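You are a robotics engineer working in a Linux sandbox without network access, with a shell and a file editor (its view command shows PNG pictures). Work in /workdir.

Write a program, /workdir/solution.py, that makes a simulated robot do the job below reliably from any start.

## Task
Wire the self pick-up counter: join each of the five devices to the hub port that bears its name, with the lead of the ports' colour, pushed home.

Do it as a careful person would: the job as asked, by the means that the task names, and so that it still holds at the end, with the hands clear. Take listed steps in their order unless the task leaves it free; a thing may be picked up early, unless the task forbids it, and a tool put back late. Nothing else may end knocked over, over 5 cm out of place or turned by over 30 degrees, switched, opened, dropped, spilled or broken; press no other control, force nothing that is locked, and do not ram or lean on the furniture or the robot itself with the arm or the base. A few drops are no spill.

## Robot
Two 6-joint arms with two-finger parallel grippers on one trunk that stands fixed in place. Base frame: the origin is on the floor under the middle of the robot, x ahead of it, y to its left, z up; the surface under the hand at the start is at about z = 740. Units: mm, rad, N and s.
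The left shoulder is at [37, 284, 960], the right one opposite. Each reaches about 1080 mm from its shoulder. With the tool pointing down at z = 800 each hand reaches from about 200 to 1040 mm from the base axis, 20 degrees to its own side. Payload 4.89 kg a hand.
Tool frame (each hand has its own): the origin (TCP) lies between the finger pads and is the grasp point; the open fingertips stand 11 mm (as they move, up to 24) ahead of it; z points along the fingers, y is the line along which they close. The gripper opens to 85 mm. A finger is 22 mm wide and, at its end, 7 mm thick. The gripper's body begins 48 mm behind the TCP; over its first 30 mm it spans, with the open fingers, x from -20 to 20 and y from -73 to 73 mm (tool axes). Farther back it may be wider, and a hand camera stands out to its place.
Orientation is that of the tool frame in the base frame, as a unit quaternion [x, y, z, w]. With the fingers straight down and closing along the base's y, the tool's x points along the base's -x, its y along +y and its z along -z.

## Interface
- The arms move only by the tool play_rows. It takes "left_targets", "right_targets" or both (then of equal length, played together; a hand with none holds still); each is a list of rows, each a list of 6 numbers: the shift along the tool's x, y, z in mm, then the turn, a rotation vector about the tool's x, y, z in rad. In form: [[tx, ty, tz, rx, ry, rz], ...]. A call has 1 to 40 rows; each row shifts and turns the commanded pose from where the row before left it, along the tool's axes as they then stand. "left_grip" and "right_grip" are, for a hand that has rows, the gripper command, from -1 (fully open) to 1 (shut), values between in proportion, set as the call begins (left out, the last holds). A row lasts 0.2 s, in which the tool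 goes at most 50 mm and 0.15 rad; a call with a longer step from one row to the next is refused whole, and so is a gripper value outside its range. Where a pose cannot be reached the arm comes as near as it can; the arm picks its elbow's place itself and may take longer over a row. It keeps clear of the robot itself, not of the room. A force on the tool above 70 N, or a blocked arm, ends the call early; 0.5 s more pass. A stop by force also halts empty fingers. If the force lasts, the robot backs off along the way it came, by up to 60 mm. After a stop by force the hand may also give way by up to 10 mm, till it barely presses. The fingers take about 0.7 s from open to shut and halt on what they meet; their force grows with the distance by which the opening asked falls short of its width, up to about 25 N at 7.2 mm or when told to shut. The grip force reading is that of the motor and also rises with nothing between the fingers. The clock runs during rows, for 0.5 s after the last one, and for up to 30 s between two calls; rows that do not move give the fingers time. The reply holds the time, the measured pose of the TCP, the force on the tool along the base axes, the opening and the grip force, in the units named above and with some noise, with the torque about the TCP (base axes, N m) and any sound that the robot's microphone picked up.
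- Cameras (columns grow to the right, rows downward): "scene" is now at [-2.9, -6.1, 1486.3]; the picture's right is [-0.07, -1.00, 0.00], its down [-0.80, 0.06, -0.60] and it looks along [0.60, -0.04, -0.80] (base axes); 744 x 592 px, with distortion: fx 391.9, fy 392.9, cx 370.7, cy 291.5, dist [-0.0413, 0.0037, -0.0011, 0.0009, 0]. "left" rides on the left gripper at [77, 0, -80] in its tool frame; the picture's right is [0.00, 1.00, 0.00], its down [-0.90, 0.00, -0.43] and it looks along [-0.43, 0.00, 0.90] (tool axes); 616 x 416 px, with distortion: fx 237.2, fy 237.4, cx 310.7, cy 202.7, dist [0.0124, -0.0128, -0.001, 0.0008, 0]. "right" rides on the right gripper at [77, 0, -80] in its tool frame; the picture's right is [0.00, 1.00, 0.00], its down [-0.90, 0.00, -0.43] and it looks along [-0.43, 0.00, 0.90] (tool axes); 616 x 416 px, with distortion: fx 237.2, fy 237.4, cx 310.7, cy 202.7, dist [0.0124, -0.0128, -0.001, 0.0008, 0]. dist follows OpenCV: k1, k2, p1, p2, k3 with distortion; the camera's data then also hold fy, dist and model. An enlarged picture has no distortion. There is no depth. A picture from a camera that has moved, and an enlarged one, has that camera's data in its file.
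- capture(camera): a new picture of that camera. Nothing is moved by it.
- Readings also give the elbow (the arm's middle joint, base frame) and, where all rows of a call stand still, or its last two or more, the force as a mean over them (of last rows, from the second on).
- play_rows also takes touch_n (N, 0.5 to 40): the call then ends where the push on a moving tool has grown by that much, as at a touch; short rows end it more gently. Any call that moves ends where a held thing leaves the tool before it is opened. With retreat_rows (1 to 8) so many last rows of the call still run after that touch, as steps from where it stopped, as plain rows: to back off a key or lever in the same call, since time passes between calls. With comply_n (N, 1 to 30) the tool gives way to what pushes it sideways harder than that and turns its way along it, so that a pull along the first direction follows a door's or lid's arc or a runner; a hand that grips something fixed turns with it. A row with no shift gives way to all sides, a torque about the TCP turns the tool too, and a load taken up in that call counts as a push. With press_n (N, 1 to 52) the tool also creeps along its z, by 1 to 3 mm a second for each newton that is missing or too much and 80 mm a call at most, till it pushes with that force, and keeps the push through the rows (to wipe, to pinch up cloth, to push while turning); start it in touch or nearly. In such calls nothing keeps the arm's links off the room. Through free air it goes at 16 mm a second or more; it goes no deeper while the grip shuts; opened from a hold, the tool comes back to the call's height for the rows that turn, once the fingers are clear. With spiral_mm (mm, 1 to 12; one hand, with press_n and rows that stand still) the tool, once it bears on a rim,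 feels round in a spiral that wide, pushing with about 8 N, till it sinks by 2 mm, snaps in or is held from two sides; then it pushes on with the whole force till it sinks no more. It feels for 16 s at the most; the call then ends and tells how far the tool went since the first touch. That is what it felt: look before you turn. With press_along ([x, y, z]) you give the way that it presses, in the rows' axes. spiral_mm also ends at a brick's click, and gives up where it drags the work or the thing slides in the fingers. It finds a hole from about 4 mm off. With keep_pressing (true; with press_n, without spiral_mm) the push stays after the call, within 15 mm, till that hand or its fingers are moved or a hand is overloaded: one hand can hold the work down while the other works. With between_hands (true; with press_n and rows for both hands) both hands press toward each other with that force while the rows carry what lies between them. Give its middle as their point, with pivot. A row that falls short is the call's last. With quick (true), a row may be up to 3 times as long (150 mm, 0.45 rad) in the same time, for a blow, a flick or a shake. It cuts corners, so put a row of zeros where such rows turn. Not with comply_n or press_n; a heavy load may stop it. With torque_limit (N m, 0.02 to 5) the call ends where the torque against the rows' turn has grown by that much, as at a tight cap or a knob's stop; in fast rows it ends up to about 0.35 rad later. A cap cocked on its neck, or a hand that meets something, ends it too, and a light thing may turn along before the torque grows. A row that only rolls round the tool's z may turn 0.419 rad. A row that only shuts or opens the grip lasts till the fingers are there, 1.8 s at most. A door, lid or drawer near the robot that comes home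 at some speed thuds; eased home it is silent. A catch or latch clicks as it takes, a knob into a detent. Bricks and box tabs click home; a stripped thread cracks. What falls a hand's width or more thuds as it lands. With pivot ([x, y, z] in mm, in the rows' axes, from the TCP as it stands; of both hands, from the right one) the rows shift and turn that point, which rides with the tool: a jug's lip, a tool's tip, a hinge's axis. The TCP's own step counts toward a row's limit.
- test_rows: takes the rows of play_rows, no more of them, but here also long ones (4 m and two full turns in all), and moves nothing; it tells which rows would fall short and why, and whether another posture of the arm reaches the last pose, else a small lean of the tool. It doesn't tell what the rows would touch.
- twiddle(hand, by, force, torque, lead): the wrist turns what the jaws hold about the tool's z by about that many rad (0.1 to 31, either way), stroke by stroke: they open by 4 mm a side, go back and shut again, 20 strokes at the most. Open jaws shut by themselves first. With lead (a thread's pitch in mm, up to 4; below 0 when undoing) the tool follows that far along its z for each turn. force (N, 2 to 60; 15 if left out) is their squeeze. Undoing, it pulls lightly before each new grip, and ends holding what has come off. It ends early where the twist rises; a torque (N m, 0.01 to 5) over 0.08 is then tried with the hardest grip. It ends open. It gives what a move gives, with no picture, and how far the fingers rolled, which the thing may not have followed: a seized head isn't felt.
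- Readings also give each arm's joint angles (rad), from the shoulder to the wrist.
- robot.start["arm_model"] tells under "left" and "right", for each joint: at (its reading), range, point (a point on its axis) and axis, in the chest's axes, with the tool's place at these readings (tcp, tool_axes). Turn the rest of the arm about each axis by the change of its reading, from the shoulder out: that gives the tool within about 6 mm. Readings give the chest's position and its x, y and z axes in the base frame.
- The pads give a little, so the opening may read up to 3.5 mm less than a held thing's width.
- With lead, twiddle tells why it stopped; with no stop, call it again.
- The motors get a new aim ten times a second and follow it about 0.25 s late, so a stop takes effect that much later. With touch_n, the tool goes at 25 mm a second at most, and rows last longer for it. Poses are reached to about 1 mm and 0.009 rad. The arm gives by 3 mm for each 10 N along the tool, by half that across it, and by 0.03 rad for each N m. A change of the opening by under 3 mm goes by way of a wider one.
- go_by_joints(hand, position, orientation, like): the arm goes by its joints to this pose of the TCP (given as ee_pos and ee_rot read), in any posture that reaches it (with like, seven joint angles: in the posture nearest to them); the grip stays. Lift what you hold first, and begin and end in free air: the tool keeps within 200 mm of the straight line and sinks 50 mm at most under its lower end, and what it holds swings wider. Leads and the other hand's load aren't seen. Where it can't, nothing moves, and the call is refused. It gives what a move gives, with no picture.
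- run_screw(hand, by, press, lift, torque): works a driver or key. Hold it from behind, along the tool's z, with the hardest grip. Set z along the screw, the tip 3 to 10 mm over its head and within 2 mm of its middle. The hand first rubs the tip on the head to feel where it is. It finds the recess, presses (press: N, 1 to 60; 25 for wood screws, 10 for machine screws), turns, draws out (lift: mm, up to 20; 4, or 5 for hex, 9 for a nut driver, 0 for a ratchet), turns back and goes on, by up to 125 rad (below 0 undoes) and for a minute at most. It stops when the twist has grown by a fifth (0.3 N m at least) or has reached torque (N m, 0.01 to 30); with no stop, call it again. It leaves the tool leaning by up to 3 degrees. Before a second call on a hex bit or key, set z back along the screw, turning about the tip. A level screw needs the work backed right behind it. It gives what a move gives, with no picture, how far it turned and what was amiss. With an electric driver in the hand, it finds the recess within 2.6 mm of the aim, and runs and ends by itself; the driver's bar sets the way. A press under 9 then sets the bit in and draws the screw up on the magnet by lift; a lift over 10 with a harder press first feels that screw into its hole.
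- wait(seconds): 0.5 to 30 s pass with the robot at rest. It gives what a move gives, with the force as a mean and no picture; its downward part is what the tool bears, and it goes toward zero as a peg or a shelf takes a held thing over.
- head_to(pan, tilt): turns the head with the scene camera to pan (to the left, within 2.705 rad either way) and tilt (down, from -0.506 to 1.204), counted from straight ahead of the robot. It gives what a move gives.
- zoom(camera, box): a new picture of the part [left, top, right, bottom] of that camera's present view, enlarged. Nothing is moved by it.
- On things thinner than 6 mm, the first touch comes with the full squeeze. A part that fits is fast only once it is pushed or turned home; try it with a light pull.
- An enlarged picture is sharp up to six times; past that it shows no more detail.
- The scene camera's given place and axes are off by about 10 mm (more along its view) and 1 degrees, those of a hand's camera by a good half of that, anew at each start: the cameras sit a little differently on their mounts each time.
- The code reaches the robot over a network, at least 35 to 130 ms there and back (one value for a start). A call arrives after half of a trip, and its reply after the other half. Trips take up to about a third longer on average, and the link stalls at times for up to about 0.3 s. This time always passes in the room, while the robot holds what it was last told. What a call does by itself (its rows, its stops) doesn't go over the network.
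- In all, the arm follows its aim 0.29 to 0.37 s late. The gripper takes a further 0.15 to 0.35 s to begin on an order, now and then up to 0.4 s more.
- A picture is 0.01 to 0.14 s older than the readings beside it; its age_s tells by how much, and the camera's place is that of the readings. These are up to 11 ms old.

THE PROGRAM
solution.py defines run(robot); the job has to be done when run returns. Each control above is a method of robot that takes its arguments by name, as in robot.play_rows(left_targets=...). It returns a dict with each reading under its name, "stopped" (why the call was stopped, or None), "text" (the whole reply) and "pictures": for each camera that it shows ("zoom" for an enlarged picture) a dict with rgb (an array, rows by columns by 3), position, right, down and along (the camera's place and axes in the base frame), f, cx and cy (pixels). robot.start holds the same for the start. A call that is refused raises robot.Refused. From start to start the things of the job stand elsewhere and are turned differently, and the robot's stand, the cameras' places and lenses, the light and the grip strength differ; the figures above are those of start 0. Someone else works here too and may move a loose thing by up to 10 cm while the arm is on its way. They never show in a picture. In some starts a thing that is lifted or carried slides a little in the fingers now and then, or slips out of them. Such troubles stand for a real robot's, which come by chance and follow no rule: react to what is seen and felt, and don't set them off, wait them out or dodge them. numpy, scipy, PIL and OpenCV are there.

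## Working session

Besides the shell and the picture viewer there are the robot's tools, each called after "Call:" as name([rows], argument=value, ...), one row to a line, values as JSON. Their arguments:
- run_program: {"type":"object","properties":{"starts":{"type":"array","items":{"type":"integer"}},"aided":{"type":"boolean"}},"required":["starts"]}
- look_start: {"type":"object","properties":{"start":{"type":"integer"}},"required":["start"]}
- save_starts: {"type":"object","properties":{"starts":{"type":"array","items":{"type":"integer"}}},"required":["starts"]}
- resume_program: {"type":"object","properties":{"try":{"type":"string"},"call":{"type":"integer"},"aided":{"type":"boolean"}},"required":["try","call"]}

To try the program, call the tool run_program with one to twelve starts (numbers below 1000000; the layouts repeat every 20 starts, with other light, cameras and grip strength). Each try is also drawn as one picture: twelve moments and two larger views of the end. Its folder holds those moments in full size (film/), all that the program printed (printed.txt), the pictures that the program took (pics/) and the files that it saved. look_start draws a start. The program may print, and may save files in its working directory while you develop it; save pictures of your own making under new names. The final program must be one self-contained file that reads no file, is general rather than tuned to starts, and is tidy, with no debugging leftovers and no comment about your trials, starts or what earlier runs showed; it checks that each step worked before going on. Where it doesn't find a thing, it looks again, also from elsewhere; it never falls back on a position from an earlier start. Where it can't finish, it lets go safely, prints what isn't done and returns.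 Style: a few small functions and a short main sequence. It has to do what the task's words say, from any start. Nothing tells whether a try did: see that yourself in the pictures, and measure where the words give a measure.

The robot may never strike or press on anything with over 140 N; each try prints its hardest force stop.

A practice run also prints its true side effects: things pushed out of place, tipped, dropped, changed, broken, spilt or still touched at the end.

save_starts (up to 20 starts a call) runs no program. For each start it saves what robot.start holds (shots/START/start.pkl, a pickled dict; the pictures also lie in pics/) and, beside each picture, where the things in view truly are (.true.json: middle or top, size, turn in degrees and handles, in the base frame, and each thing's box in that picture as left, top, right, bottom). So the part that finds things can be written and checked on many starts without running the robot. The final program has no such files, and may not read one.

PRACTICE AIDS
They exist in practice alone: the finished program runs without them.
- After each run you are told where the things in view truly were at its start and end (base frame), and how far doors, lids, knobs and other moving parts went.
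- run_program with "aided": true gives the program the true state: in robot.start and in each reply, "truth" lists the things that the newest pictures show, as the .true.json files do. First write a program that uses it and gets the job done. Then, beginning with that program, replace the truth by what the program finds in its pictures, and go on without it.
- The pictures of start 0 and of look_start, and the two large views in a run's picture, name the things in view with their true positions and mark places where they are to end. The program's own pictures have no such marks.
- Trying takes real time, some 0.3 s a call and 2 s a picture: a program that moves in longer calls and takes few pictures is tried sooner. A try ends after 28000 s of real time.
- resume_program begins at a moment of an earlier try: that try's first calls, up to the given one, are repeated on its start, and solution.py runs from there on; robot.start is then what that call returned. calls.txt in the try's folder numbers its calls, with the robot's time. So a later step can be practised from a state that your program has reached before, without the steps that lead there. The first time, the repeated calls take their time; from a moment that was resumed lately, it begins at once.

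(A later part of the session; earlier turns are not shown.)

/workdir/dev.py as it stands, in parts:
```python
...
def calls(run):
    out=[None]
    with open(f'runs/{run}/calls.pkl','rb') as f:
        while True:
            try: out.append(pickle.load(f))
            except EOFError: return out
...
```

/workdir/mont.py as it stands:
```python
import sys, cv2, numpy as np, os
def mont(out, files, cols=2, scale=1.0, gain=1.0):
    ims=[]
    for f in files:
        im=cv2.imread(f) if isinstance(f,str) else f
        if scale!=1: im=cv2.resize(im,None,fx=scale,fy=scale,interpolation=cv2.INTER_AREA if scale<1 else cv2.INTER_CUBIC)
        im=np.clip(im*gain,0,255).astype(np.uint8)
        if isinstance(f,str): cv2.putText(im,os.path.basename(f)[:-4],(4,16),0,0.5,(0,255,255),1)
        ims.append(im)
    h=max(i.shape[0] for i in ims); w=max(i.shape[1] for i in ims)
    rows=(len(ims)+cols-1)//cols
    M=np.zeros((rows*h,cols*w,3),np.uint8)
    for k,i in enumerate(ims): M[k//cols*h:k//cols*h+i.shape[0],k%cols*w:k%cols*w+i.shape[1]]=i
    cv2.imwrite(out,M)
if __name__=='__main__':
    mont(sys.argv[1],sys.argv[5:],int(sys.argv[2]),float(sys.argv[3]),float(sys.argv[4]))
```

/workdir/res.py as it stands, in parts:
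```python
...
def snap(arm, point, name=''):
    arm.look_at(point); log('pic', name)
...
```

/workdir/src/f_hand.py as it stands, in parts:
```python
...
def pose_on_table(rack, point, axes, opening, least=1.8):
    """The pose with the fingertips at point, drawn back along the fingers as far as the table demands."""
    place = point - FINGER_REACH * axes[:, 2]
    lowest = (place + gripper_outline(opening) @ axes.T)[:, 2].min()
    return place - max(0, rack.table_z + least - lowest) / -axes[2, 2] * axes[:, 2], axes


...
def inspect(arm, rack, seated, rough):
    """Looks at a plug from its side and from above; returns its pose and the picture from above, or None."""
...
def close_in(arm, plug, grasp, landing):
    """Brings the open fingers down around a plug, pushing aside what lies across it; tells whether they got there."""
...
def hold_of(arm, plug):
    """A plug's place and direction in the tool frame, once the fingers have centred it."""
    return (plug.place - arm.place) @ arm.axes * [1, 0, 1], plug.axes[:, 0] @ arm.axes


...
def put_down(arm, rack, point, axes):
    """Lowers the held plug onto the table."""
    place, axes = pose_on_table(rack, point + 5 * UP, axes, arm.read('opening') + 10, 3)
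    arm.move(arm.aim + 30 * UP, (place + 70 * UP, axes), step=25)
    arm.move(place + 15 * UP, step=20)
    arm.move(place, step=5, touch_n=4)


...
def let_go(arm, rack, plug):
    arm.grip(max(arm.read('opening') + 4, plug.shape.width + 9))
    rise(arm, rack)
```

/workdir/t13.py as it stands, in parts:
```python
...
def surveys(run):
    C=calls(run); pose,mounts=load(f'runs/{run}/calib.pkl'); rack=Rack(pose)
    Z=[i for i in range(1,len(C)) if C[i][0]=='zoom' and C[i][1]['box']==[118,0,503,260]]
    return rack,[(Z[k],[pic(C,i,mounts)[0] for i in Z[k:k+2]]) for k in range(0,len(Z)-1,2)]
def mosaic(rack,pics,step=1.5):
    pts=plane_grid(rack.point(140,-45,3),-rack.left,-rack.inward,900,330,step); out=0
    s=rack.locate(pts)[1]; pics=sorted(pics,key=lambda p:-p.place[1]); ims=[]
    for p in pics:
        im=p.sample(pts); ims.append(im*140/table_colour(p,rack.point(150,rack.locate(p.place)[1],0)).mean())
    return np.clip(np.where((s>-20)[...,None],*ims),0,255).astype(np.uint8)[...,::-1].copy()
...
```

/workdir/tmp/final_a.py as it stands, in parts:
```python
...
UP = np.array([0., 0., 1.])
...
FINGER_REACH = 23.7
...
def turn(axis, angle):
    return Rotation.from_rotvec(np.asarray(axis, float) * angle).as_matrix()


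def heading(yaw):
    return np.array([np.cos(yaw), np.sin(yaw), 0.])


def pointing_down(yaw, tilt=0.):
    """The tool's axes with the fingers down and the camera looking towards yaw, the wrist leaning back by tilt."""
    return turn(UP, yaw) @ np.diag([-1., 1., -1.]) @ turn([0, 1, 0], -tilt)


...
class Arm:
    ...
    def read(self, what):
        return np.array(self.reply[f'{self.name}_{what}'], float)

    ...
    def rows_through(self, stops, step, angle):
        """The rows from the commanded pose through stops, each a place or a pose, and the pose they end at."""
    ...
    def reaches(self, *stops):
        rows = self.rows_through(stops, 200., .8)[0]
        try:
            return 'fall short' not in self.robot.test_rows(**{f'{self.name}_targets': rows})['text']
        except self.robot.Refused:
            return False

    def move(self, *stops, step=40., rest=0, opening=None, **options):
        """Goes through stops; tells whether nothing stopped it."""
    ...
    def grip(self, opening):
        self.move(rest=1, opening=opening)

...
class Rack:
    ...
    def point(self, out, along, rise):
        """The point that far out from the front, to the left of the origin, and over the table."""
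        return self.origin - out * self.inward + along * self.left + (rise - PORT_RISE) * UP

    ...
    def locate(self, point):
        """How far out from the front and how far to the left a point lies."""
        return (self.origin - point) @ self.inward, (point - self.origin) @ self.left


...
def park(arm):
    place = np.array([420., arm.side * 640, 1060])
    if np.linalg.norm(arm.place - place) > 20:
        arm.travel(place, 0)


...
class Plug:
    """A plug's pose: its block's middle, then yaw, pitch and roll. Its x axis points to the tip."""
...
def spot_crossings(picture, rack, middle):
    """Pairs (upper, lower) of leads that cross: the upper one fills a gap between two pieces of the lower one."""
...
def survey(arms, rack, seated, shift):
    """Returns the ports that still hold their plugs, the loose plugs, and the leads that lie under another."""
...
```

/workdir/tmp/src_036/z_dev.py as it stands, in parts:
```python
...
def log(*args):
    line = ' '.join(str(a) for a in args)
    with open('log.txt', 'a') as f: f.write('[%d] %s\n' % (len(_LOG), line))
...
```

View /workdir/tmp/a.png

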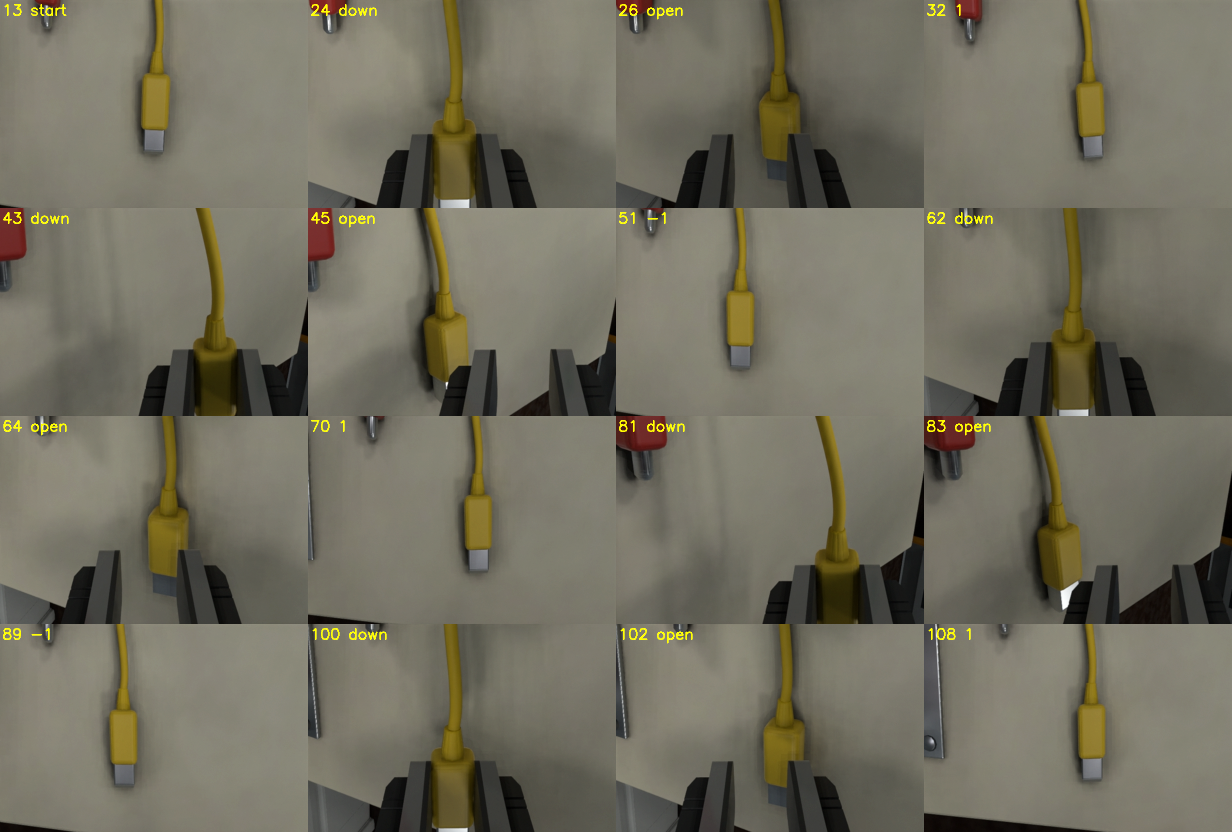

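```bash
cd /workdir && cat res.py lr.sh l.sh pz.py ed.py; cat > tmp/x1.py <<'EOF'
def look_plug(arms, rack, seated, colour='yellow'):
    seated, plugs, covered = survey(arms, rack, seated, 0)
    rough = next(p for p in plugs if p.colour == colour and rack.locate(p.place)[0] > 45)
    park(arms[1])
    return inspect(arms[0], rack, seated, rough)
def take_tip(arm, rack, plug):
    axes = pointing_down(plug.yaw)
    grasp = pose_on_table(rack, plug.place + 26.5 * heading(plug.yaw) - 4 * UP, axes, 25)
    close_in(arm, plug, grasp, 0)
    arm.grip(0); log('tip', arm.read('opening'))
    return hold_of(arm, plug)[0]
def hand_over(giver, taker, rack, plug, offset):
    meet = rack.point(150, np.clip(rack.locate(plug.place)[1], -150, 150), 120)
    down = pointing_down(rack.yaw)
    giver.move(giver.aim + 50 * UP, (meet - down @ offset, down), step=20)
    for lean in (1., 1.25, 1.57):
        axes = turn(rack.inward, -giver.side * lean) @ down
        log('reach', lean, giver.reaches((meet - axes @ offset, axes)), axes[:, 2].round(2))
    lean = 1.
    axes = turn(rack.inward, -giver.side * lean) @ down
    giver.move((meet - axes @ offset, axes), step=20, rest=1)
    snap(giver, meet, 'rolled')
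    other = turn(rack.inward, giver.side * (np.pi / 2 - lean)) @ down
    place = giver.place + giver.axes @ offset - 3 * rack.inward - (FINGER_REACH - 5) * other[:, 2]
    taker.move((place - 150 * other[:, 2], other), opening=30)
    log(taker.robot.test_rows(**{taker.name + '_targets': taker.rows_through([place], 10, .1)[0]})['text'])
    taker.move(place - 30 * other[:, 2], step=20, rest=1)
    snap(taker, meet, 'near')
    taker.move(place, step=5, touch_n=5); log('at', (taker.place - place).round(1))
    taker.grip(0); log('taken', taker.read('opening'), taker.read('force'), giver.read('force'))
    snap(taker, meet, 'taken')
    giver.grip(20)
    giver.move(giver.aim - 60 * giver.aim_axes[:, 2], step=15)
    park(giver)
    put_down(taker, rack, meet * [1, 1, 0] + rack.table_z * UP, down)
    let_go(taker, rack, plug)
    return Plug(plug.colour, np.r_[meet[:2], rack.table_z + 7, rack.yaw, 0, 0])
def trial(robot, arms, rack):
    seated = survey(arms, rack, set(range(10)), 0)[0]
    plug, picture = look_plug(arms, rack, seated); log('pic', 'start')
    giver, taker = arms
    for _ in range(3):
        offset = take_tip(giver, rack, plug)
        rough = hand_over(giver, taker, rack, plug, offset)
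        giver, taker = taker, giver
        plug, picture = inspect(giver, rack, seated, rough); log('pic', 'after')
EOF
python res.py 029_start102 tmp/x1.py && echo built
```

```text
# res.py RUN(for calibration) body.py : builds a dev solution that skips find_rack and runs body.py's trial(robot, arms, rack)
import sys, pickle, subprocess, numpy as np
pose, mounts = pickle.load(open(f'runs/{sys.argv[1]}/calib.pkl','rb'))
subprocess.run(['./b.sh'])
open('solution.py','a').write(f'''
def snap(arm, point, name=''):
    arm.look_at(point); log('pic', name)
def run(robot):
    start = dict(robot.start); log('START', start.get('stopped'), start.get('clock'))
    pics = {{n: robot.capture(camera=n)['pictures'][n] for n in HANDS}}
    start = dict(robot.wait(seconds=.5)); start['pictures'] = pics
    spy = Spy(robot); spy.start = start
    arms = [Arm(spy, name) for name in HANDS]
    rack = Rack({pose.tolist()})
    for arm, mount in zip(arms, {[m.tolist() for m in mounts]}): arm.mount = np.array(mount)
    _pickle.dump((rack.pose, [a.mount for a in arms]), open('calib.pkl', 'wb'))
    trial(spy, arms, rack)
''' + open(sys.argv[2]).read())
cut -c1-200 runs/$1*/log.txt | grep -v SURVEY | sed 's/; the commanded pose.*//' | paste -sd' ' | sed 's/\[[0-9]*\] PLUG/\n&/g; s/\[[0-9]*\] *fit/\n&/g; s/  */ /g'
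python lg.py "$@" | sed 's/ | err [^|]*//; s/ | fit [^|:]*|/ |/; s/ | ploughed [^|]*/ /; s/\(down [-0-9]* [0-9.]* \(W[0-9]* \)\?\)\[[^|]*/\1/; s/ true \[[^]]*\]//; s/good [0-9 ]*\[[^]]*\]//; s/ | SHORT n: row[^|]*short by/ SHORT/g' | cut -c1-220 | grep -v '^$' | paste -sd' ' | sed 's/== /\n/g; s/  */ /g'
# pz.py run cols scale [i ...]: montage of zooms logged by snap (or given calls)
import sys,re
from dev import *
run=glob.glob(f'runs/{sys.argv[1]}*')[0].split('/')[1]; C=calls(run); ims=[]
L=[(int(a),'') for a in sys.argv[4:]] or [(int(m[1]),m[2]) for m in re.finditer(r'\[(\d+)\] pic (.*)',open(f'runs/{run}/log.txt').read())]
for i,name in L:
    im=C[i][2]['pictures']['zoom']['rgb'][...,::-1].copy(); cv2.putText(im,f'{i} {name}',(4,30),0,1,(0,255,255),2); ims.append(im)
ims=ims[int(__import__("os").environ.get("SKIP",0)):]
mont('tmp/a.png',ims,int(sys.argv[2]),float(sys.argv[3]),1.25)
def sub(f,a,b):
    f='/workdir/src/'+f+'.py'; s=open(f).read(); assert s.count(a)==1,(f,a,s.count(a)); open(f,'w').write(s.replace(a,b))
def between(f,a,b,new):
    f='/workdir/src/'+f+'.py'; s=open(f).read(); i=s.index(a); j=s.index(b,i) if b else len(s); open(f,'w').write(s[:i]+new+s[j:])
built
```

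Call:
resume_program(try="029_start102", call=53)

```text
start 102: the program ran to its end; ended at 244 s after 103 calls; force stops 0; side effects: none; picture: runs/051_start102/film.png
truly, at the start (base frame, mm): red lead middle [420.0, 9.0, 743.0]; red plug middle [412.0, 261.0, 746.0], turned 2.0 degrees; red plug middle [430.0, -242.0, 746.0], turned -178.0 degrees; purple lead middle [470.0, -229.0, 742.0]; purple plug middle [483.0, 2.0, 745.0], turned -3.0 degrees; purple plug middle [459.0, -460.0, 745.0], turned 177.0 degrees; yellow lead middle [358.0, -32.0, 743.0]; yellow plug middle [351.0, 211.0, 746.0], turned 1.0 degrees; yellow plug middle [363.0, -275.0, 746.0], turned -179.0 degrees; green lead middle [338.0, -199.0, 742.0]; green plug middle [325.0, 65.0, 745.0], turned 3.0 degrees; green plug middle [350.0, -462.0, 745.0], turned -177.0 degrees; white lead middle [272.0, 33.0, 742.0]; white plug middle [282.0, 293.0, 745.0], turned -2.0 degrees; white plug middle [264.0, -227.0, 745.0], turned 178.0 degrees; battery middle [411.0, -517.0, 767.0], turned -90.0 degrees
truly, at the end (base frame, mm): red lead middle [420.0, 4.0, 743.0]; red plug middle [412.0, 254.0, 746.0], turned 1.0 degrees; red plug middle [430.0, -246.0, 746.0], turned -178.0 degrees; purple lead middle [470.0, -229.0, 742.0]; purple plug middle [483.0, 2.0, 745.0], turned -3.0 degrees; purple plug middle [459.0, -460.0, 745.0], turned 177.0 degrees; yellow lead middle [334.0, 149.0, 753.0]; yellow plug middle [513.0, 160.0, 775.0], turned -90.0 degrees; yellow plug middle [381.0, 65.0, 748.0], turned -90.0 degrees; green lead middle [338.0, -199.0, 742.0]; green plug middle [325.0, 65.0, 745.0], turned 3.0 degrees; green plug middle [350.0, -462.0, 745.0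], turned -177.0 degrees; white lead middle [272.0, 33.0, 742.0]; white plug middle [282.0, 293.0, 745.0], turned -2.0 degrees; white plug middle [264.0, -227.0, 745.0], turned 178.0 degrees
```

```bash
cd /workdir && cut -c1-400 runs/051*/log.txt; python pz.py 051 4 .5 && echo OK
```

```text
[0] START None 102.8
[4] SURVEY [1] under: r(113,287,90 d0.00) y(173,115,-50 d0.00) p(44,27,90 d0.01) p(66,-434,-90 d0.02) r(97,-217,-90 d0.02) g(200,87,90 d0.04) g(176,-435,-90 d0.05) w(260,-204,-90 d0.06) w(244,318,90 d0.11)
[8] SURVEY [1] under: y(173,115,-50 d0.00) r(113,287,90 d0.00) p(44,27,90 d0.01) p(66,-434,-90 d0.02) r(97,-217,-90 d0.02) g(200,87,90 d0.04) g(176,-435,-90 d0.05) w(260,-204,-90 d0.05) w(244,318,90 d0.12)
[13]   fit left [173.2 117. ] z6.3 ypr [-49.  -1.  -4.] doubt 0.004
[13] pic start
[17] tip 11.7
[19] reach 1.0 True [-0.   -0.84 -0.54]
[20] reach 1.25 True [-0.   -0.95 -0.32]
[21] reach 1.57 True [-0. -1. -0.]
[23] pic rolled
[25] every row is in reach
[27] pic near
[28] at [-1.3 -0.2 -1. ]
[29] taken 12.9 [-0.2  0.5  0.5] [ 0.1 -0.5 -1.1]
[30] pic taken
[42]   fit right [145.9 104.3] z6.9 ypr [-0.  2. 70.] doubt 0.007
[42] pic after
[46] tip 11.5
[48] reach 1.0 True [ 0.    0.84 -0.54]
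[49] reach 1.25 True [ 0.    0.95 -0.32]
[50] reach 1.57 True [ 0.  1. -0.]
[52] pic rolled
[54] every row is in reach
[56] pic near
[57] at [ 0.3 -0.2  0.6]
[58] taken 13.3 [ 1.2  2.  -0.3] [ 0.1 -0.6  0.4]
[59] pic taken
[71]   fit left [147.4 101.7] z7.4 ypr [-3.  3. -4.] doubt 0.005
[71] pic after
[75] tip 11.5
[77] reach 1.0 True [-0.   -0.84 -0.54]
[78] reach 1.25 True [-0.   -0.95 -0.32]
[79] reach 1.57 True [-0. -1. -0.]
[81] pic rolled
[83] every row is in reach
[85] pic near
[86] at [ 0.3 -0.2 -0.3]
[87] taken 13.0 [-0.1 -1.6  0.7] [ 0.2 -0.8 -0.1]
[88] pic taken
[100]   fit right [146.7  90. ] z7.8 ypr [-0.  7.  1.] doubt 0.004
[100] pic after
OK
```

View /workdir/tmp/a.png

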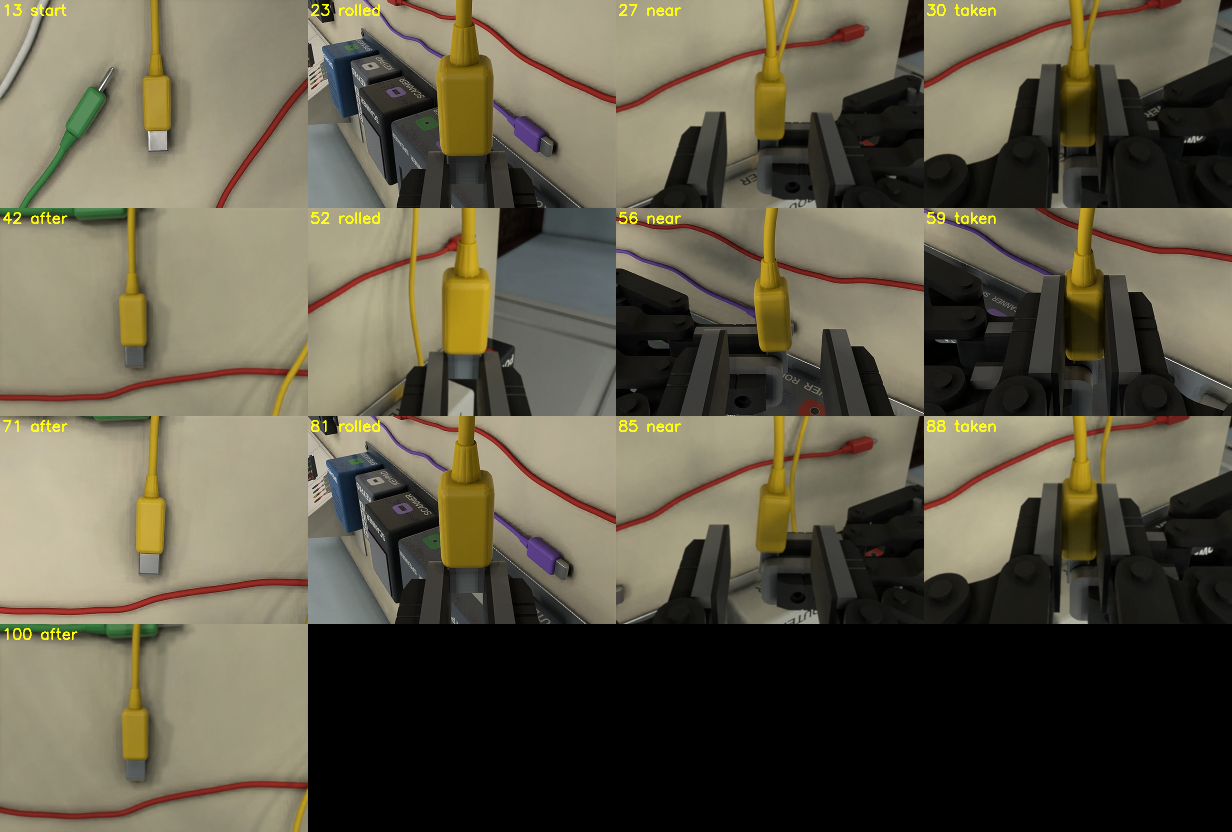

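```bash
cd /workdir && python - <<'EOF'
from dev import *
C=calls('051_start102')
ims=[]
for i in (12,22,26,29,41,51,55,58,70,80,84,99):
    im=C[i][2]['pictures']['zoom']['rgb']
    m=(im[...,0].astype(int)-im[...,2]>70)&(im[...,1]>im[...,0]*.6)
    m=cv2.morphologyEx(np.uint8(m),cv2.MORPH_OPEN,np.ones((35,35)))
    ys,xs=np.nonzero(m); cx,cy=int(xs.mean()),int(ys.mean())
    p=cv2.copyMakeBorder(im,200,200,200,200,0)[cy+200-120:cy+200+200,cx+200-130:cx+200+130][...,::-1].copy()
    cv2.putText(p,str(i+1),(4,24),0,.8,(255,255,255),2); ims.append(p)
mont('tmp/a.png',ims,4,1.15,1.25)
EOF
```

```text
Traceback (most recent call last):
  File "<stdin>", line 5, in <module>
KeyError: 'zoom'
```

View /workdir/tmp/a.png

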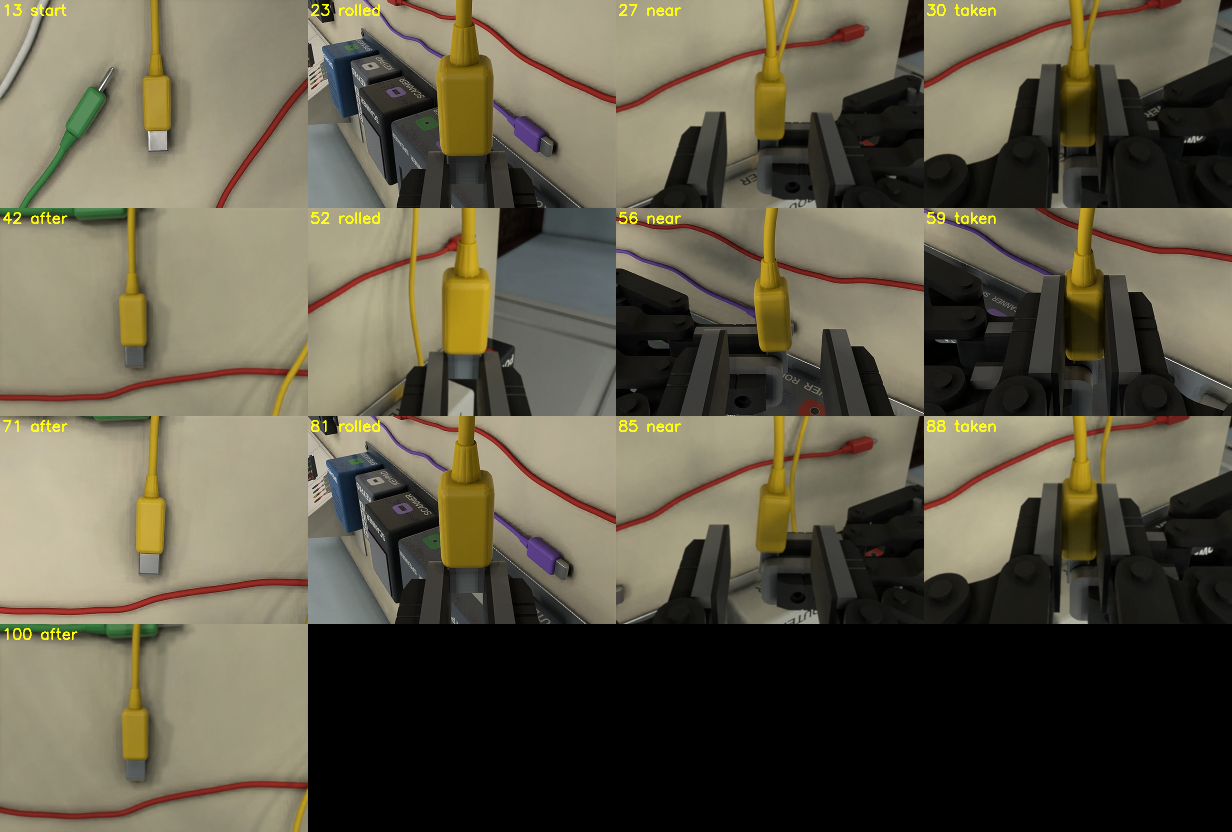

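```bash
cd /workdir && python - <<'EOF' && echo OK
from dev import *
C=calls('051_start102')
ims=[]
for i in (13,23,27,30,42,52,56,59,71,81,85,100):
    im=C[i][2]['pictures']['zoom']['rgb']
    m=(im[...,0].astype(int)-im[...,2]>70)&(im[...,1]>im[...,0]*.6)
    m=cv2.morphologyEx(np.uint8(m),cv2.MORPH_OPEN,np.ones((30,30)))
    ys,xs=np.nonzero(m); cx,cy=(int(xs.mean()),int(ys.mean())) if len(xs) else (308,208)
    p=cv2.copyMakeBorder(im,200,200,200,200,0)[cy+200-120:cy+200+200,cx+200-130:cx+200+130][...,::-1].copy()
    cv2.putText(p,str(i),(4,24),0,.8,(255,255,255),2); ims.append(p)
mont('tmp/a.png',ims,4,1.15,1.25)
EOF
```

```text
OK
```

View /workdir/tmp/a.png

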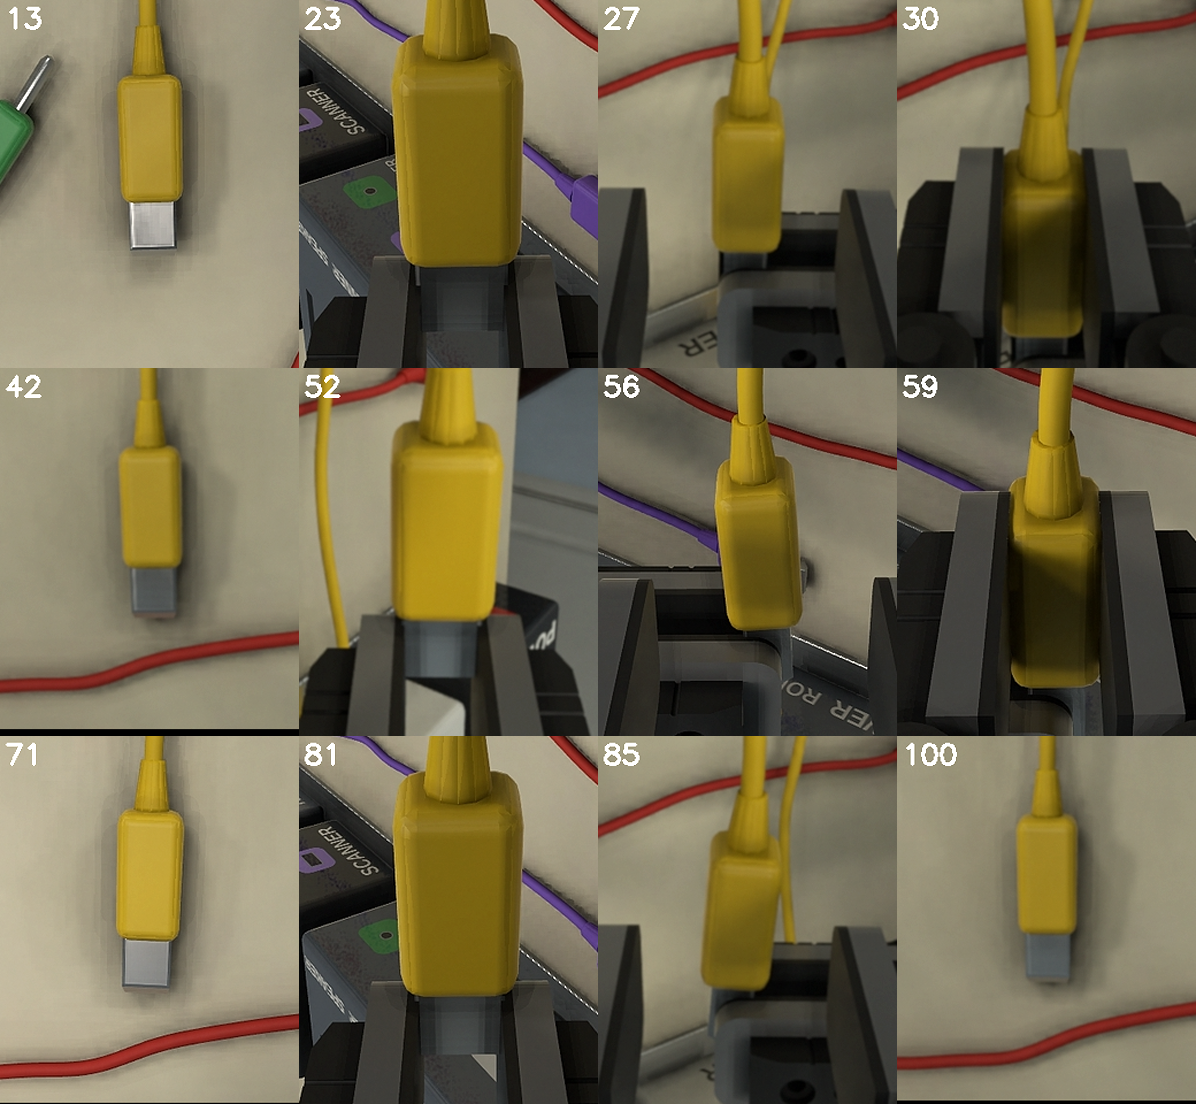

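```bash
cd /workdir && cat t13.py dev.py mo.py; ls runs | sed 's/_start/ /' | awk '{a[$1]=a[$1]" "$2} END{for(k in a) print k, a[k]}' | sort | tail -28; for r in runs/02[6-9]* runs/03*; do [ -f $r/calls.pkl ] && echo -n "$(basename $r) "; done
```

```text
from t3 import *
import sys
exec(source('e_plug'))
def first_runs():
    out={}
    for d in sorted(glob.glob('runs/01*_start*'))+['runs/009_start6']:
        n=int(d.split('start')[1])%20
        out.setdefault(n,d.split('/')[1])
    return dict(sorted(out.items()))
def surveys(run):
    C=calls(run); pose,mounts=load(f'runs/{run}/calib.pkl'); rack=Rack(pose)
    Z=[i for i in range(1,len(C)) if C[i][0]=='zoom' and C[i][1]['box']==[118,0,503,260]]
    return rack,[(Z[k],[pic(C,i,mounts)[0] for i in Z[k:k+2]]) for k in range(0,len(Z)-1,2)]
def mosaic(rack,pics,step=1.5):
    pts=plane_grid(rack.point(140,-45,3),-rack.left,-rack.inward,900,330,step); out=0
    s=rack.locate(pts)[1]; pics=sorted(pics,key=lambda p:-p.place[1]); ims=[]
    for p in pics:
        im=p.sample(pts); ims.append(im*140/table_colour(p,rack.point(150,rack.locate(p.place)[1],0)).mean())
    return np.clip(np.where((s>-20)[...,None],*ims),0,255).astype(np.uint8)[...,::-1].copy()
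if __name__=='__main__':
    ims=[]
    for n,run in first_runs().items():
        if len(sys.argv)>1 and str(n) not in sys.argv[1:]: continue
        rack,S=surveys(run); im=mosaic(rack,S[0][1]); cv2.putText(im,str(n),(4,22),0,.8,(0,255,255),2); ims.append(im)
        print(n,open(f'runs/{run}/log.txt').readline().split('good')[1].strip(),end='; ')
    mont('tmp/a.png',ims,3,1.0)
import numpy as np, cv2, pickle, glob, json
from scipy.spatial.transform import Rotation as Rot
from scipy.optimize import least_squares
from mont import mont
np.set_printoptions(suppress=True, precision=3, linewidth=160)
def load(f): return pickle.load(open(f,'rb'))
def camR(p): return np.column_stack([p['right'],p['down'],p['along']])
def proj(p,X,dm=None):
    C=Rot.from_matrix(camR(p)).as_matrix(); o=np.array(p['position']); f=p['f']
    if dm is not None:
        o=o+C@dm[:3]; C=C@Rot.from_rotvec(dm[3:6]).as_matrix()
        if len(dm)>6: f=f*(1+dm[6])
    Y=(np.asarray(X)-o)@C
    return Y[...,:2]/Y[...,2:]*f+[p['cx'],p['cy']]
def rect(p,o,u,v,w,h,s,dm=None):
    a=np.arange(-w/2,w/2+1e-6,s); b=np.arange(-h/2,h/2+1e-6,s)
    X=np.array(o)+a[None,:,None]*np.array(u)+b[:,None,None]*np.array(v)
    uv=proj(p,X,dm).astype(np.float32)
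    return cv2.remap(np.ascontiguousarray(p['rgb']),uv[...,0],uv[...,1],cv2.INTER_CUBIC)
def calls(run):
    out=[None]
    with open(f'runs/{run}/calls.pkl','rb') as f:
        while True:
            try: out.append(pickle.load(f))
            except EOFError: return out
def source(*names):
    return ''.join(open(f'/workdir/src/{n}.py').read() for n in names)
class Fake:
    def __init__(s,start): s.start=start
def start_of(run):
    n=int(run.split('start')[1]); 
    return load(f'shots/{n%20}/start.pkl')
from t13 import *
# mo.py cols step run k k ... : mosaics of the surveys at/after those calls (-1 last, a all)
ims=[]
for a in sys.argv[3:]:
    if 'start' in a: run=a; rack,S=surveys(run); continue
    sel=S if a=='a' else [S[-1]] if a=='-1' else [s for s in S if int(a.split(':')[0])<=s[0]+2<=int(a.split(':')[1])] if ':' in a else [next(s for s in S if s[0]+2>=int(a))]
    for i,p in sel:
        im=mosaic(rack,p,float(sys.argv[2])); cv2.putText(im,f'{run} {i+2}',(4,im.shape[0]-6),0,.5,(0,255,255),1); ims.append(im)
mont('tmp/a.png',ims,int(sys.argv[1]),1.0)
019  7
020  3 4 5
021  2
022  0 10 12 13 7 8
023  1 10 11 14 16 18 2 9
024  1 14 15 17 18 19 6 9
025  1 14 15 18 6 9
026  18 23 27 32 38 58
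027  18 23 32 38 52 58
028  22 25 28 31 33 34
029  100 101 102 103 104 105 106 107 108 109
030  110 111 112 113 114 115 116 117 118 119 121
036  1023 1028 1032 1034 1040 1041 1068 112
037  200 201 202 203 204 205 206 207 208 209
038  210 211 212 213 214 215 216 217 218 219
039  213
040  213
041  213
042  213
043  102
044  102
045  102
046  102
047  102
048  102
049  33
050  1
051  102
026_start18 026_start23 026_start27 026_start32 026_start38 026_start58 027_start18 027_start23 027_start32 027_start38 027_start52 027_start58 028_start22 028_start25 028_start28 028_start31 028_start33 028_start34 029_start100 029_start101 029_start102 029_start103 029_start104 029_start105 029_start106 029_start107 029_start108 029_start109 030_start110 030_start111 030_start112 030_start113 030_start114 030_start115 030_start116 030_start117 030_start118 030_start119 030_start121 036_start1023 036_start1028 036_start1032 036_start1034 036_start1040 036_start1041 036_start1068 036_start112 039_start213 
```

```bash
cd /workdir && cat > t25.py <<'EOF'
from t13 import *
import multiprocessing as mp
def one(run):
    rack,S=surveys(run)
    out=[]
    for i,pics in S[:1]:
        pairs=set()
        for p in pics:
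            side=1 if p.place[1]>rack.origin[1] else -1
            pairs|=spot_crossings(p,rack,rack.point(145,side*205-20,0))
        out.append(pairs)
    im=mosaic(rack,S[0][1]); cv2.putText(im,run,(4,im.shape[0]-6),0,.6,(0,255,255),1)
    return run,out,im
if __name__=='__main__':
    runs=[f'029_start{n}' for n in range(100,110)]+[f'030_start{n}' for n in range(110,120)]
    R=mp.Pool(4).map(one,runs)
    for run,out,im in R: print(run,out)
    mont('tmp/a.png',[r[2] for r in R],3,1.0)
EOF
python t25.py && echo OK; sh l.sh 029 030 | cut -c1-50 | head -3; grep -c ONSIDE runs/0{26,27,28,29,30,36,39}*/log.txt | grep -v ':0'; grep -c rejected runs/0{29,30,36,39}*/log.txt | grep -v ':0'; grep STOP runs/0{26,27,28,29,30,36,39}*/log.txt | cut -c1-170
```

```text
029_start100 [{('red', 'green'), ('red', 'yellow'), ('red', 'purple'), ('green', 'yellow'), ('yellow', 'purple'), ('green', 'purple')}]
029_start101 [set()]
029_start102 [set()]
029_start103 [{('yellow', 'purple')}]
029_start104 [{('red', 'purple'), ('purple', 'yellow'), ('purple', 'red')}]
029_start105 [{('red', 'purple')}]
029_start106 [set()]
029_start107 [{('green', 'purple')}]
029_start108 [{('red', 'purple'), ('yellow', 'green')}]
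029_start109 [{('white', 'green')}]
030_start110 [set()]
030_start111 [{('yellow', 'green')}]
030_start112 [{('white', 'green'), ('green', 'white')}]
030_start113 [{('red', 'purple'), ('green', 'yellow')}]
030_start114 [{('white', 'green')}]
030_start115 [set()]
030_start116 [{('yellow', 'green')}]
030_start117 [{('yellow', 'green')}]
030_start118 [{('red', 'purple')}]
030_start119 [set()]
OK

029_start100 [29]y [53] yellow [109. 116.] t0 (3, 
029_start101 [29]y [53]y [76] red [45. 251.] t0 (0
runs/030_start110/log.txt:1
runs/030_start111/log.txt:1
runs/029_start100/log.txt:1
runs/029_start105/log.txt:1
runs/030_start110/log.txt:1
runs/030_start113/log.txt:1
runs/030_start114/log.txt:1
runs/030_start116/log.txt:2
runs/030_start118/log.txt:1
runs/030_start119/log.txt:1
runs/036_start1023/log.txt:1
runs/036_start1028/log.txt:2
runs/036_start1032/log.txt:1
runs/036_start1068/log.txt:1
runs/036_start112/log.txt:1
runs/039_start213/log.txt:2
runs/026_start32/log.txt:[191]        STOP stopped in row 3 (right hand): it sank and bears again, or is held from two sides; the commanded pose is now the measured one
runs/026_start38/log.txt:[66]        STOP stopped in row 4 (left hand): the held thing left the tool; the commanded pose is now the measured one
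runs/026_start58/log.txt:[567]        STOP stopped in row 3 (left hand): it sank and bears again, or is held from two sides; the commanded pose is now the measured one
runs/027_start32/log.txt:[281]        STOP stopped in row 3 (left hand): it sank and bears again, or is held from two sides; the commanded pose is now the measured one
runs/027_start52/log.txt:[237]        STOP stopped in row 3 (right hand): it sank and bears again, or is held from two sides; the commanded pose is now the measured one
runs/028_start28/log.txt:[167]        STOP stopped in row 3 (right hand): it sank and bears again, or is held from two sides; the commanded pose is now the measured one
runs/028_start33/log.txt:[252]        STOP stopped in row 3 (left hand): it sank and bears again, or is held from two sides; the commanded pose is now the measured one
runs/028_start33/log.txt:[1237]        STOP stopped in row 4 (left hand): the held thing left the tool; the commanded pose is now the measured one
runs/028_start34/log.txt:[43]        STOP stopped in row 6 (left hand): the held thing left the tool; the commanded pose is now the measured one
runs/029_start101/log.txt:[249]        STOP stopped in row 3 (right hand): it sank and bears again, or is held from two sides; the commanded pose is now the measured one
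runs/029_start102/log.txt:[235]        STOP stopped in row 3 (right hand): it sank and bears again, or is held from two sides; the commanded pose is now the measured one
runs/029_start105/log.txt:[120]        STOP stopped in row 3 (left hand): it sank and bears again, or is held from two sides; the commanded pose is now the measured one
runs/029_start106/log.txt:[142]        STOP stopped in row 3 (right hand): it sank and bears again, or is held from two sides; the commanded pose is now the measured one
runs/029_start106/log.txt:[190]        STOP stopped in row 3 (right hand): it sank and bears again, or is held from two sides; the commanded pose is now the measured one
runs/029_start106/log.txt:[262]        STOP stopped in row 3 (right hand): it sank and bears again, or is held from two sides; the commanded pose is now the measured one
runs/030_start111/log.txt:[258]        STOP stopped in row 8 (right hand): the held thing left the tool; the commanded pose is now the measured one
runs/030_start113/log.txt:[166]        STOP stopped in row 3 (right hand): it sank and bears again, or is held from two sides; the commanded pose is now the measured one
runs/030_start114/log.txt:[222]        STOP stopped in row 4 (left hand): the held thing left the tool; the commanded pose is now the measured one
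runs/036_start1023/log.txt:[325]        STOP stopped in row 3 (right hand): it sank and bears again, or is held from two sides; the commanded pose is now the measured one
runs/036_start1028/log.txt:[165]        STOP stopped in row 3 (right hand): it sank and bears again, or is held from two sides; the commanded pose is now the measured one
runs/036_start1032/log.txt:[281]        STOP stopped in row 3 (left hand): it sank and bears again, or is held from two sides; the commanded pose is now the measured one
runs/036_start1068/log.txt:[145]        STOP stopped in row 3 (right hand): it sank and bears again, or is held from two sides; the commanded pose is now the measured one
runs/039_start213/log.txt:[94]        STOP stopped in row 3 (left hand): it sank and bears again, or is held from two sides; the commanded pose is now the measured one
runs/039_start213/log.txt:[236]        STOP stopped in row 1: the simulation cannot go on; the commanded pose is now the measured one
```

View /workdir/tmp/a.png

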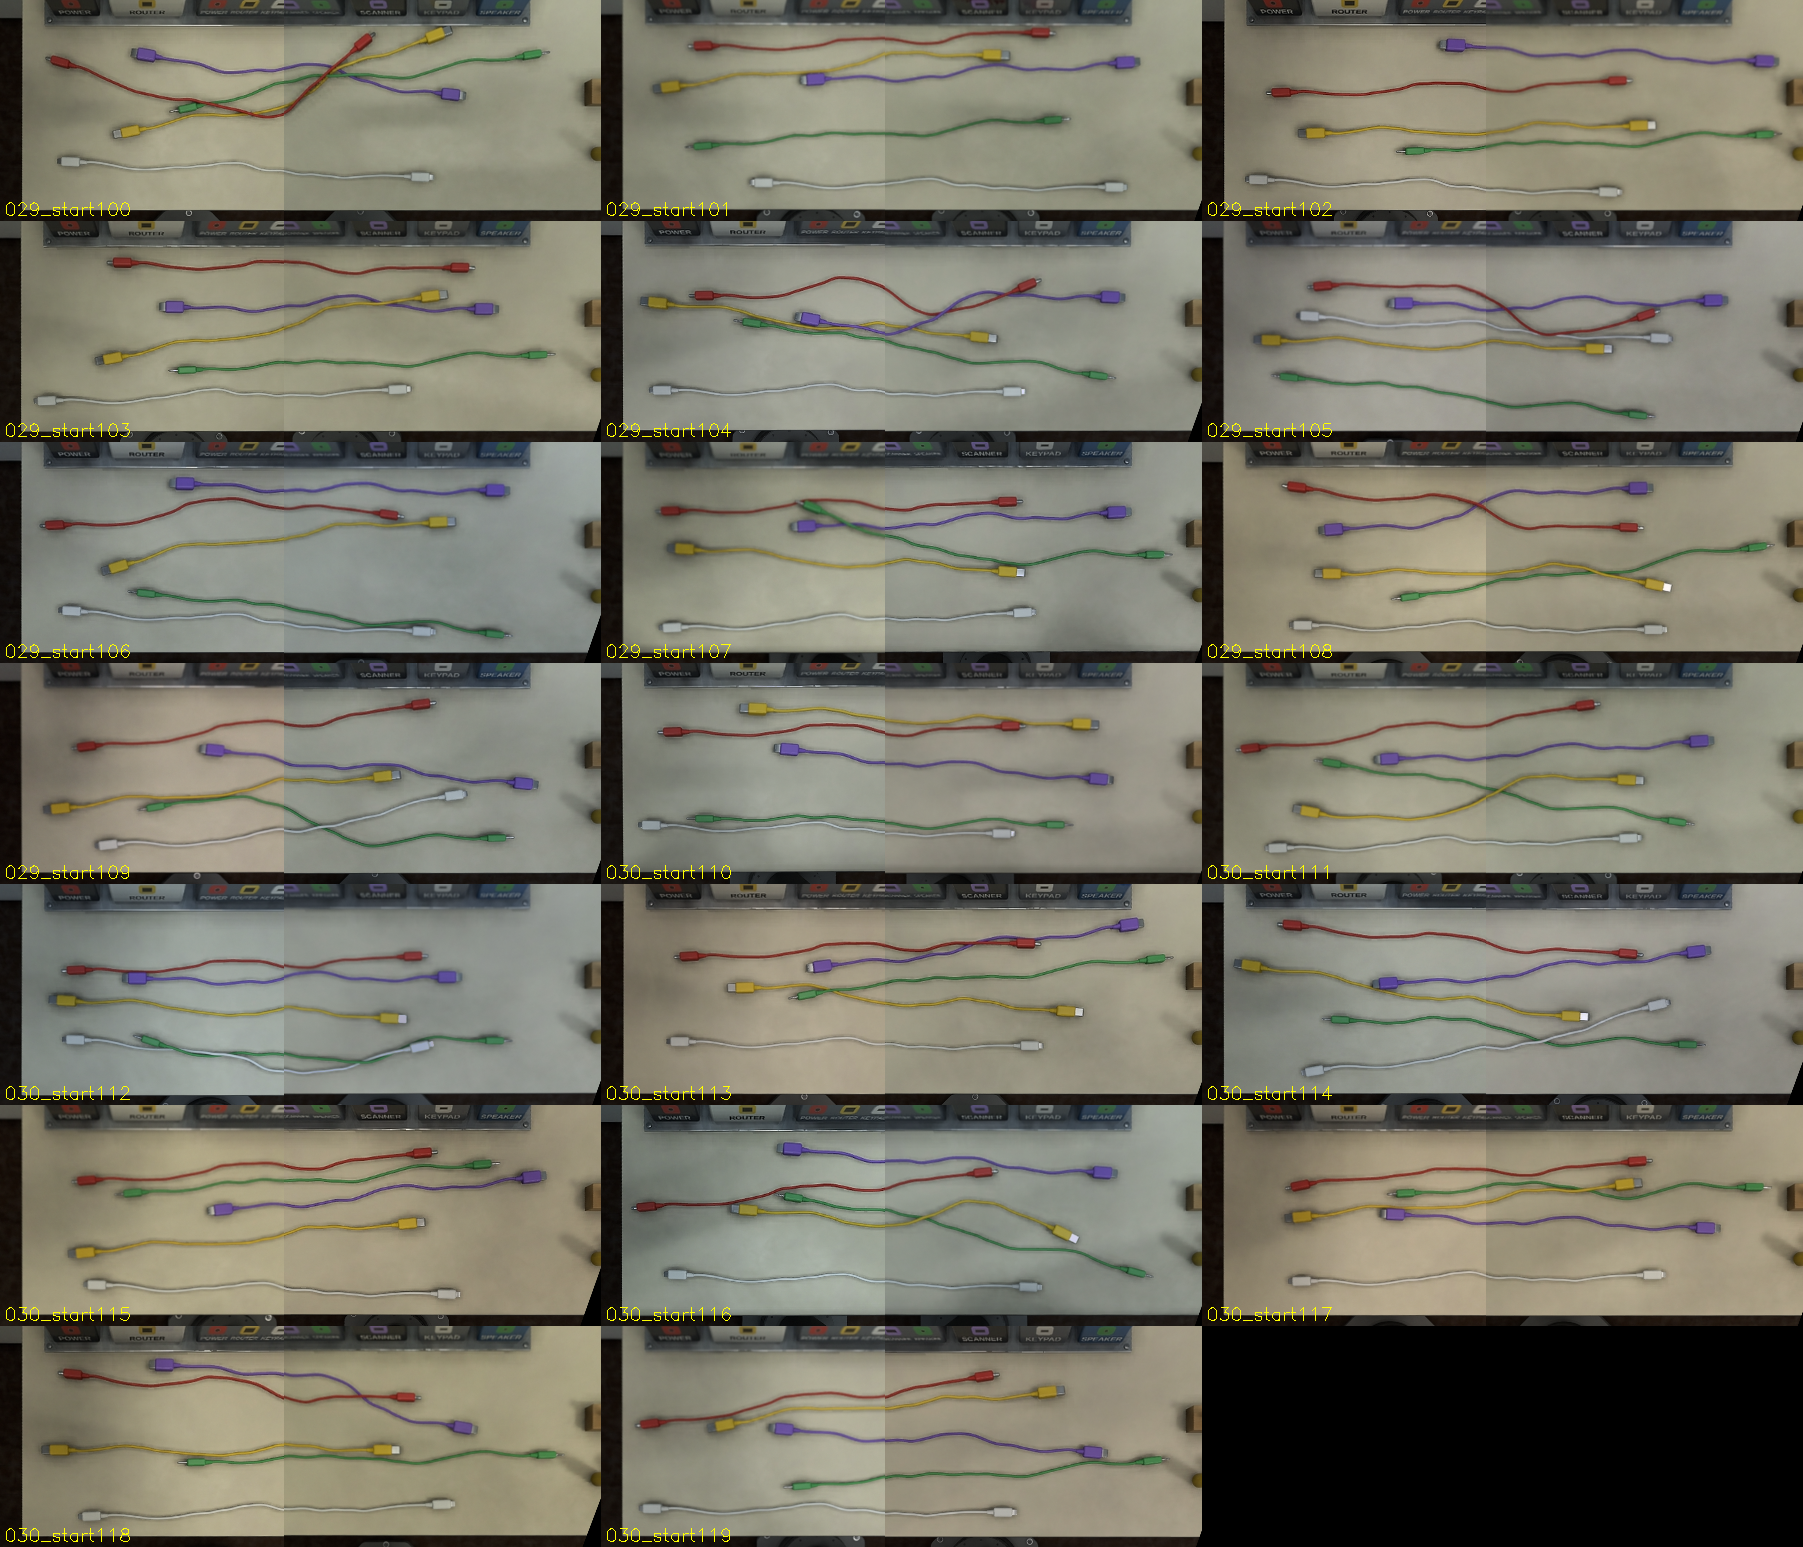

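```bash
cd /workdir && python mo.py 2 1.3 039_start213 0:240 && cp tmp/a.png tmp/b.png && echo OK; sh l.sh 039; sh l.sh 030_start113; sh l.sh 029_start100;  sh l.sh 029_start104
```

```text
OK

039_start213 [29]y [53] yellow [150. 118.] t0 (3, '') | down -22 2.8 | slid -9.2 | grip 15.1 | rejected [74] yellow [150. 110.] t1 (3, '') | down -24 0.4 | slid 1.2 | grip 15.2 | push [-12.8 0.1 -0.5] | spiral [] [104]yP [128]r [152]rP [176]g [200] green [196. 10.] t0 (6, '') | down -24 2.3 | slid -16.8 | grip 11.3 | rejected [221] green [209. 23.] t1 (6, '') | down -26 1.8 | slid 0.0 | grip 11.3 | play_rows ['heard: snap, snap, snap, snap, snap'] | STOP stopped in row 1: the simulation cannot go on SURVEY [0, 1, 2, 3, 9] under:yp p(43,-294,-90 d0.01) w(217,-236,-90 d0.01) g(209,22,140 d0.02) w(210,284,90 d0.10) p(118,159,119 d0.17) g(192,7,-40 d0.54 c0.16)

030_start113 [29]y [53] yellow [150. 116.] t0 (3, '') | down -22 2.7 | slid -12.0 | grip 15.5 | rejected [74]yP [98]r [122]rP [146] purple [48. -294.] t0 (7, '') | down 0 0 | slid 1.2 | grip 17.6 | push [-8.5 -0.7 -1.4] | spiral SNAP [172]pP [196]g [219]gP [243]w [266]w GAPS [-0.4, 0.0, -0.4, 0.0, -0.4, 0.0, 0.0, 0.0, -0.4, 0.0]

029_start100 [29]y [53] yellow [109. 116.] t0 (3, '') | down 44 2.7 | slid 12.0 | grip 14.6 | rejected [74]yP [98]r [122]r [145]g [169]g [192]w [215]w [238]p [262]p GAPS [0.0, 0.4, -0.4, 0.0, -0.4, 0.8, 0.4, 0.8, 0.0, 0.0]

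029_start104 [29]y [53]yP [77]r [101]rP [125]p [149]pP [173]g [198]gP [222]w [245]w GAPS [-1.2, -1.2, -1.6, -1.2, -1.6, 0.4, 0.0, 0.4, 0.0, 0.0]
```

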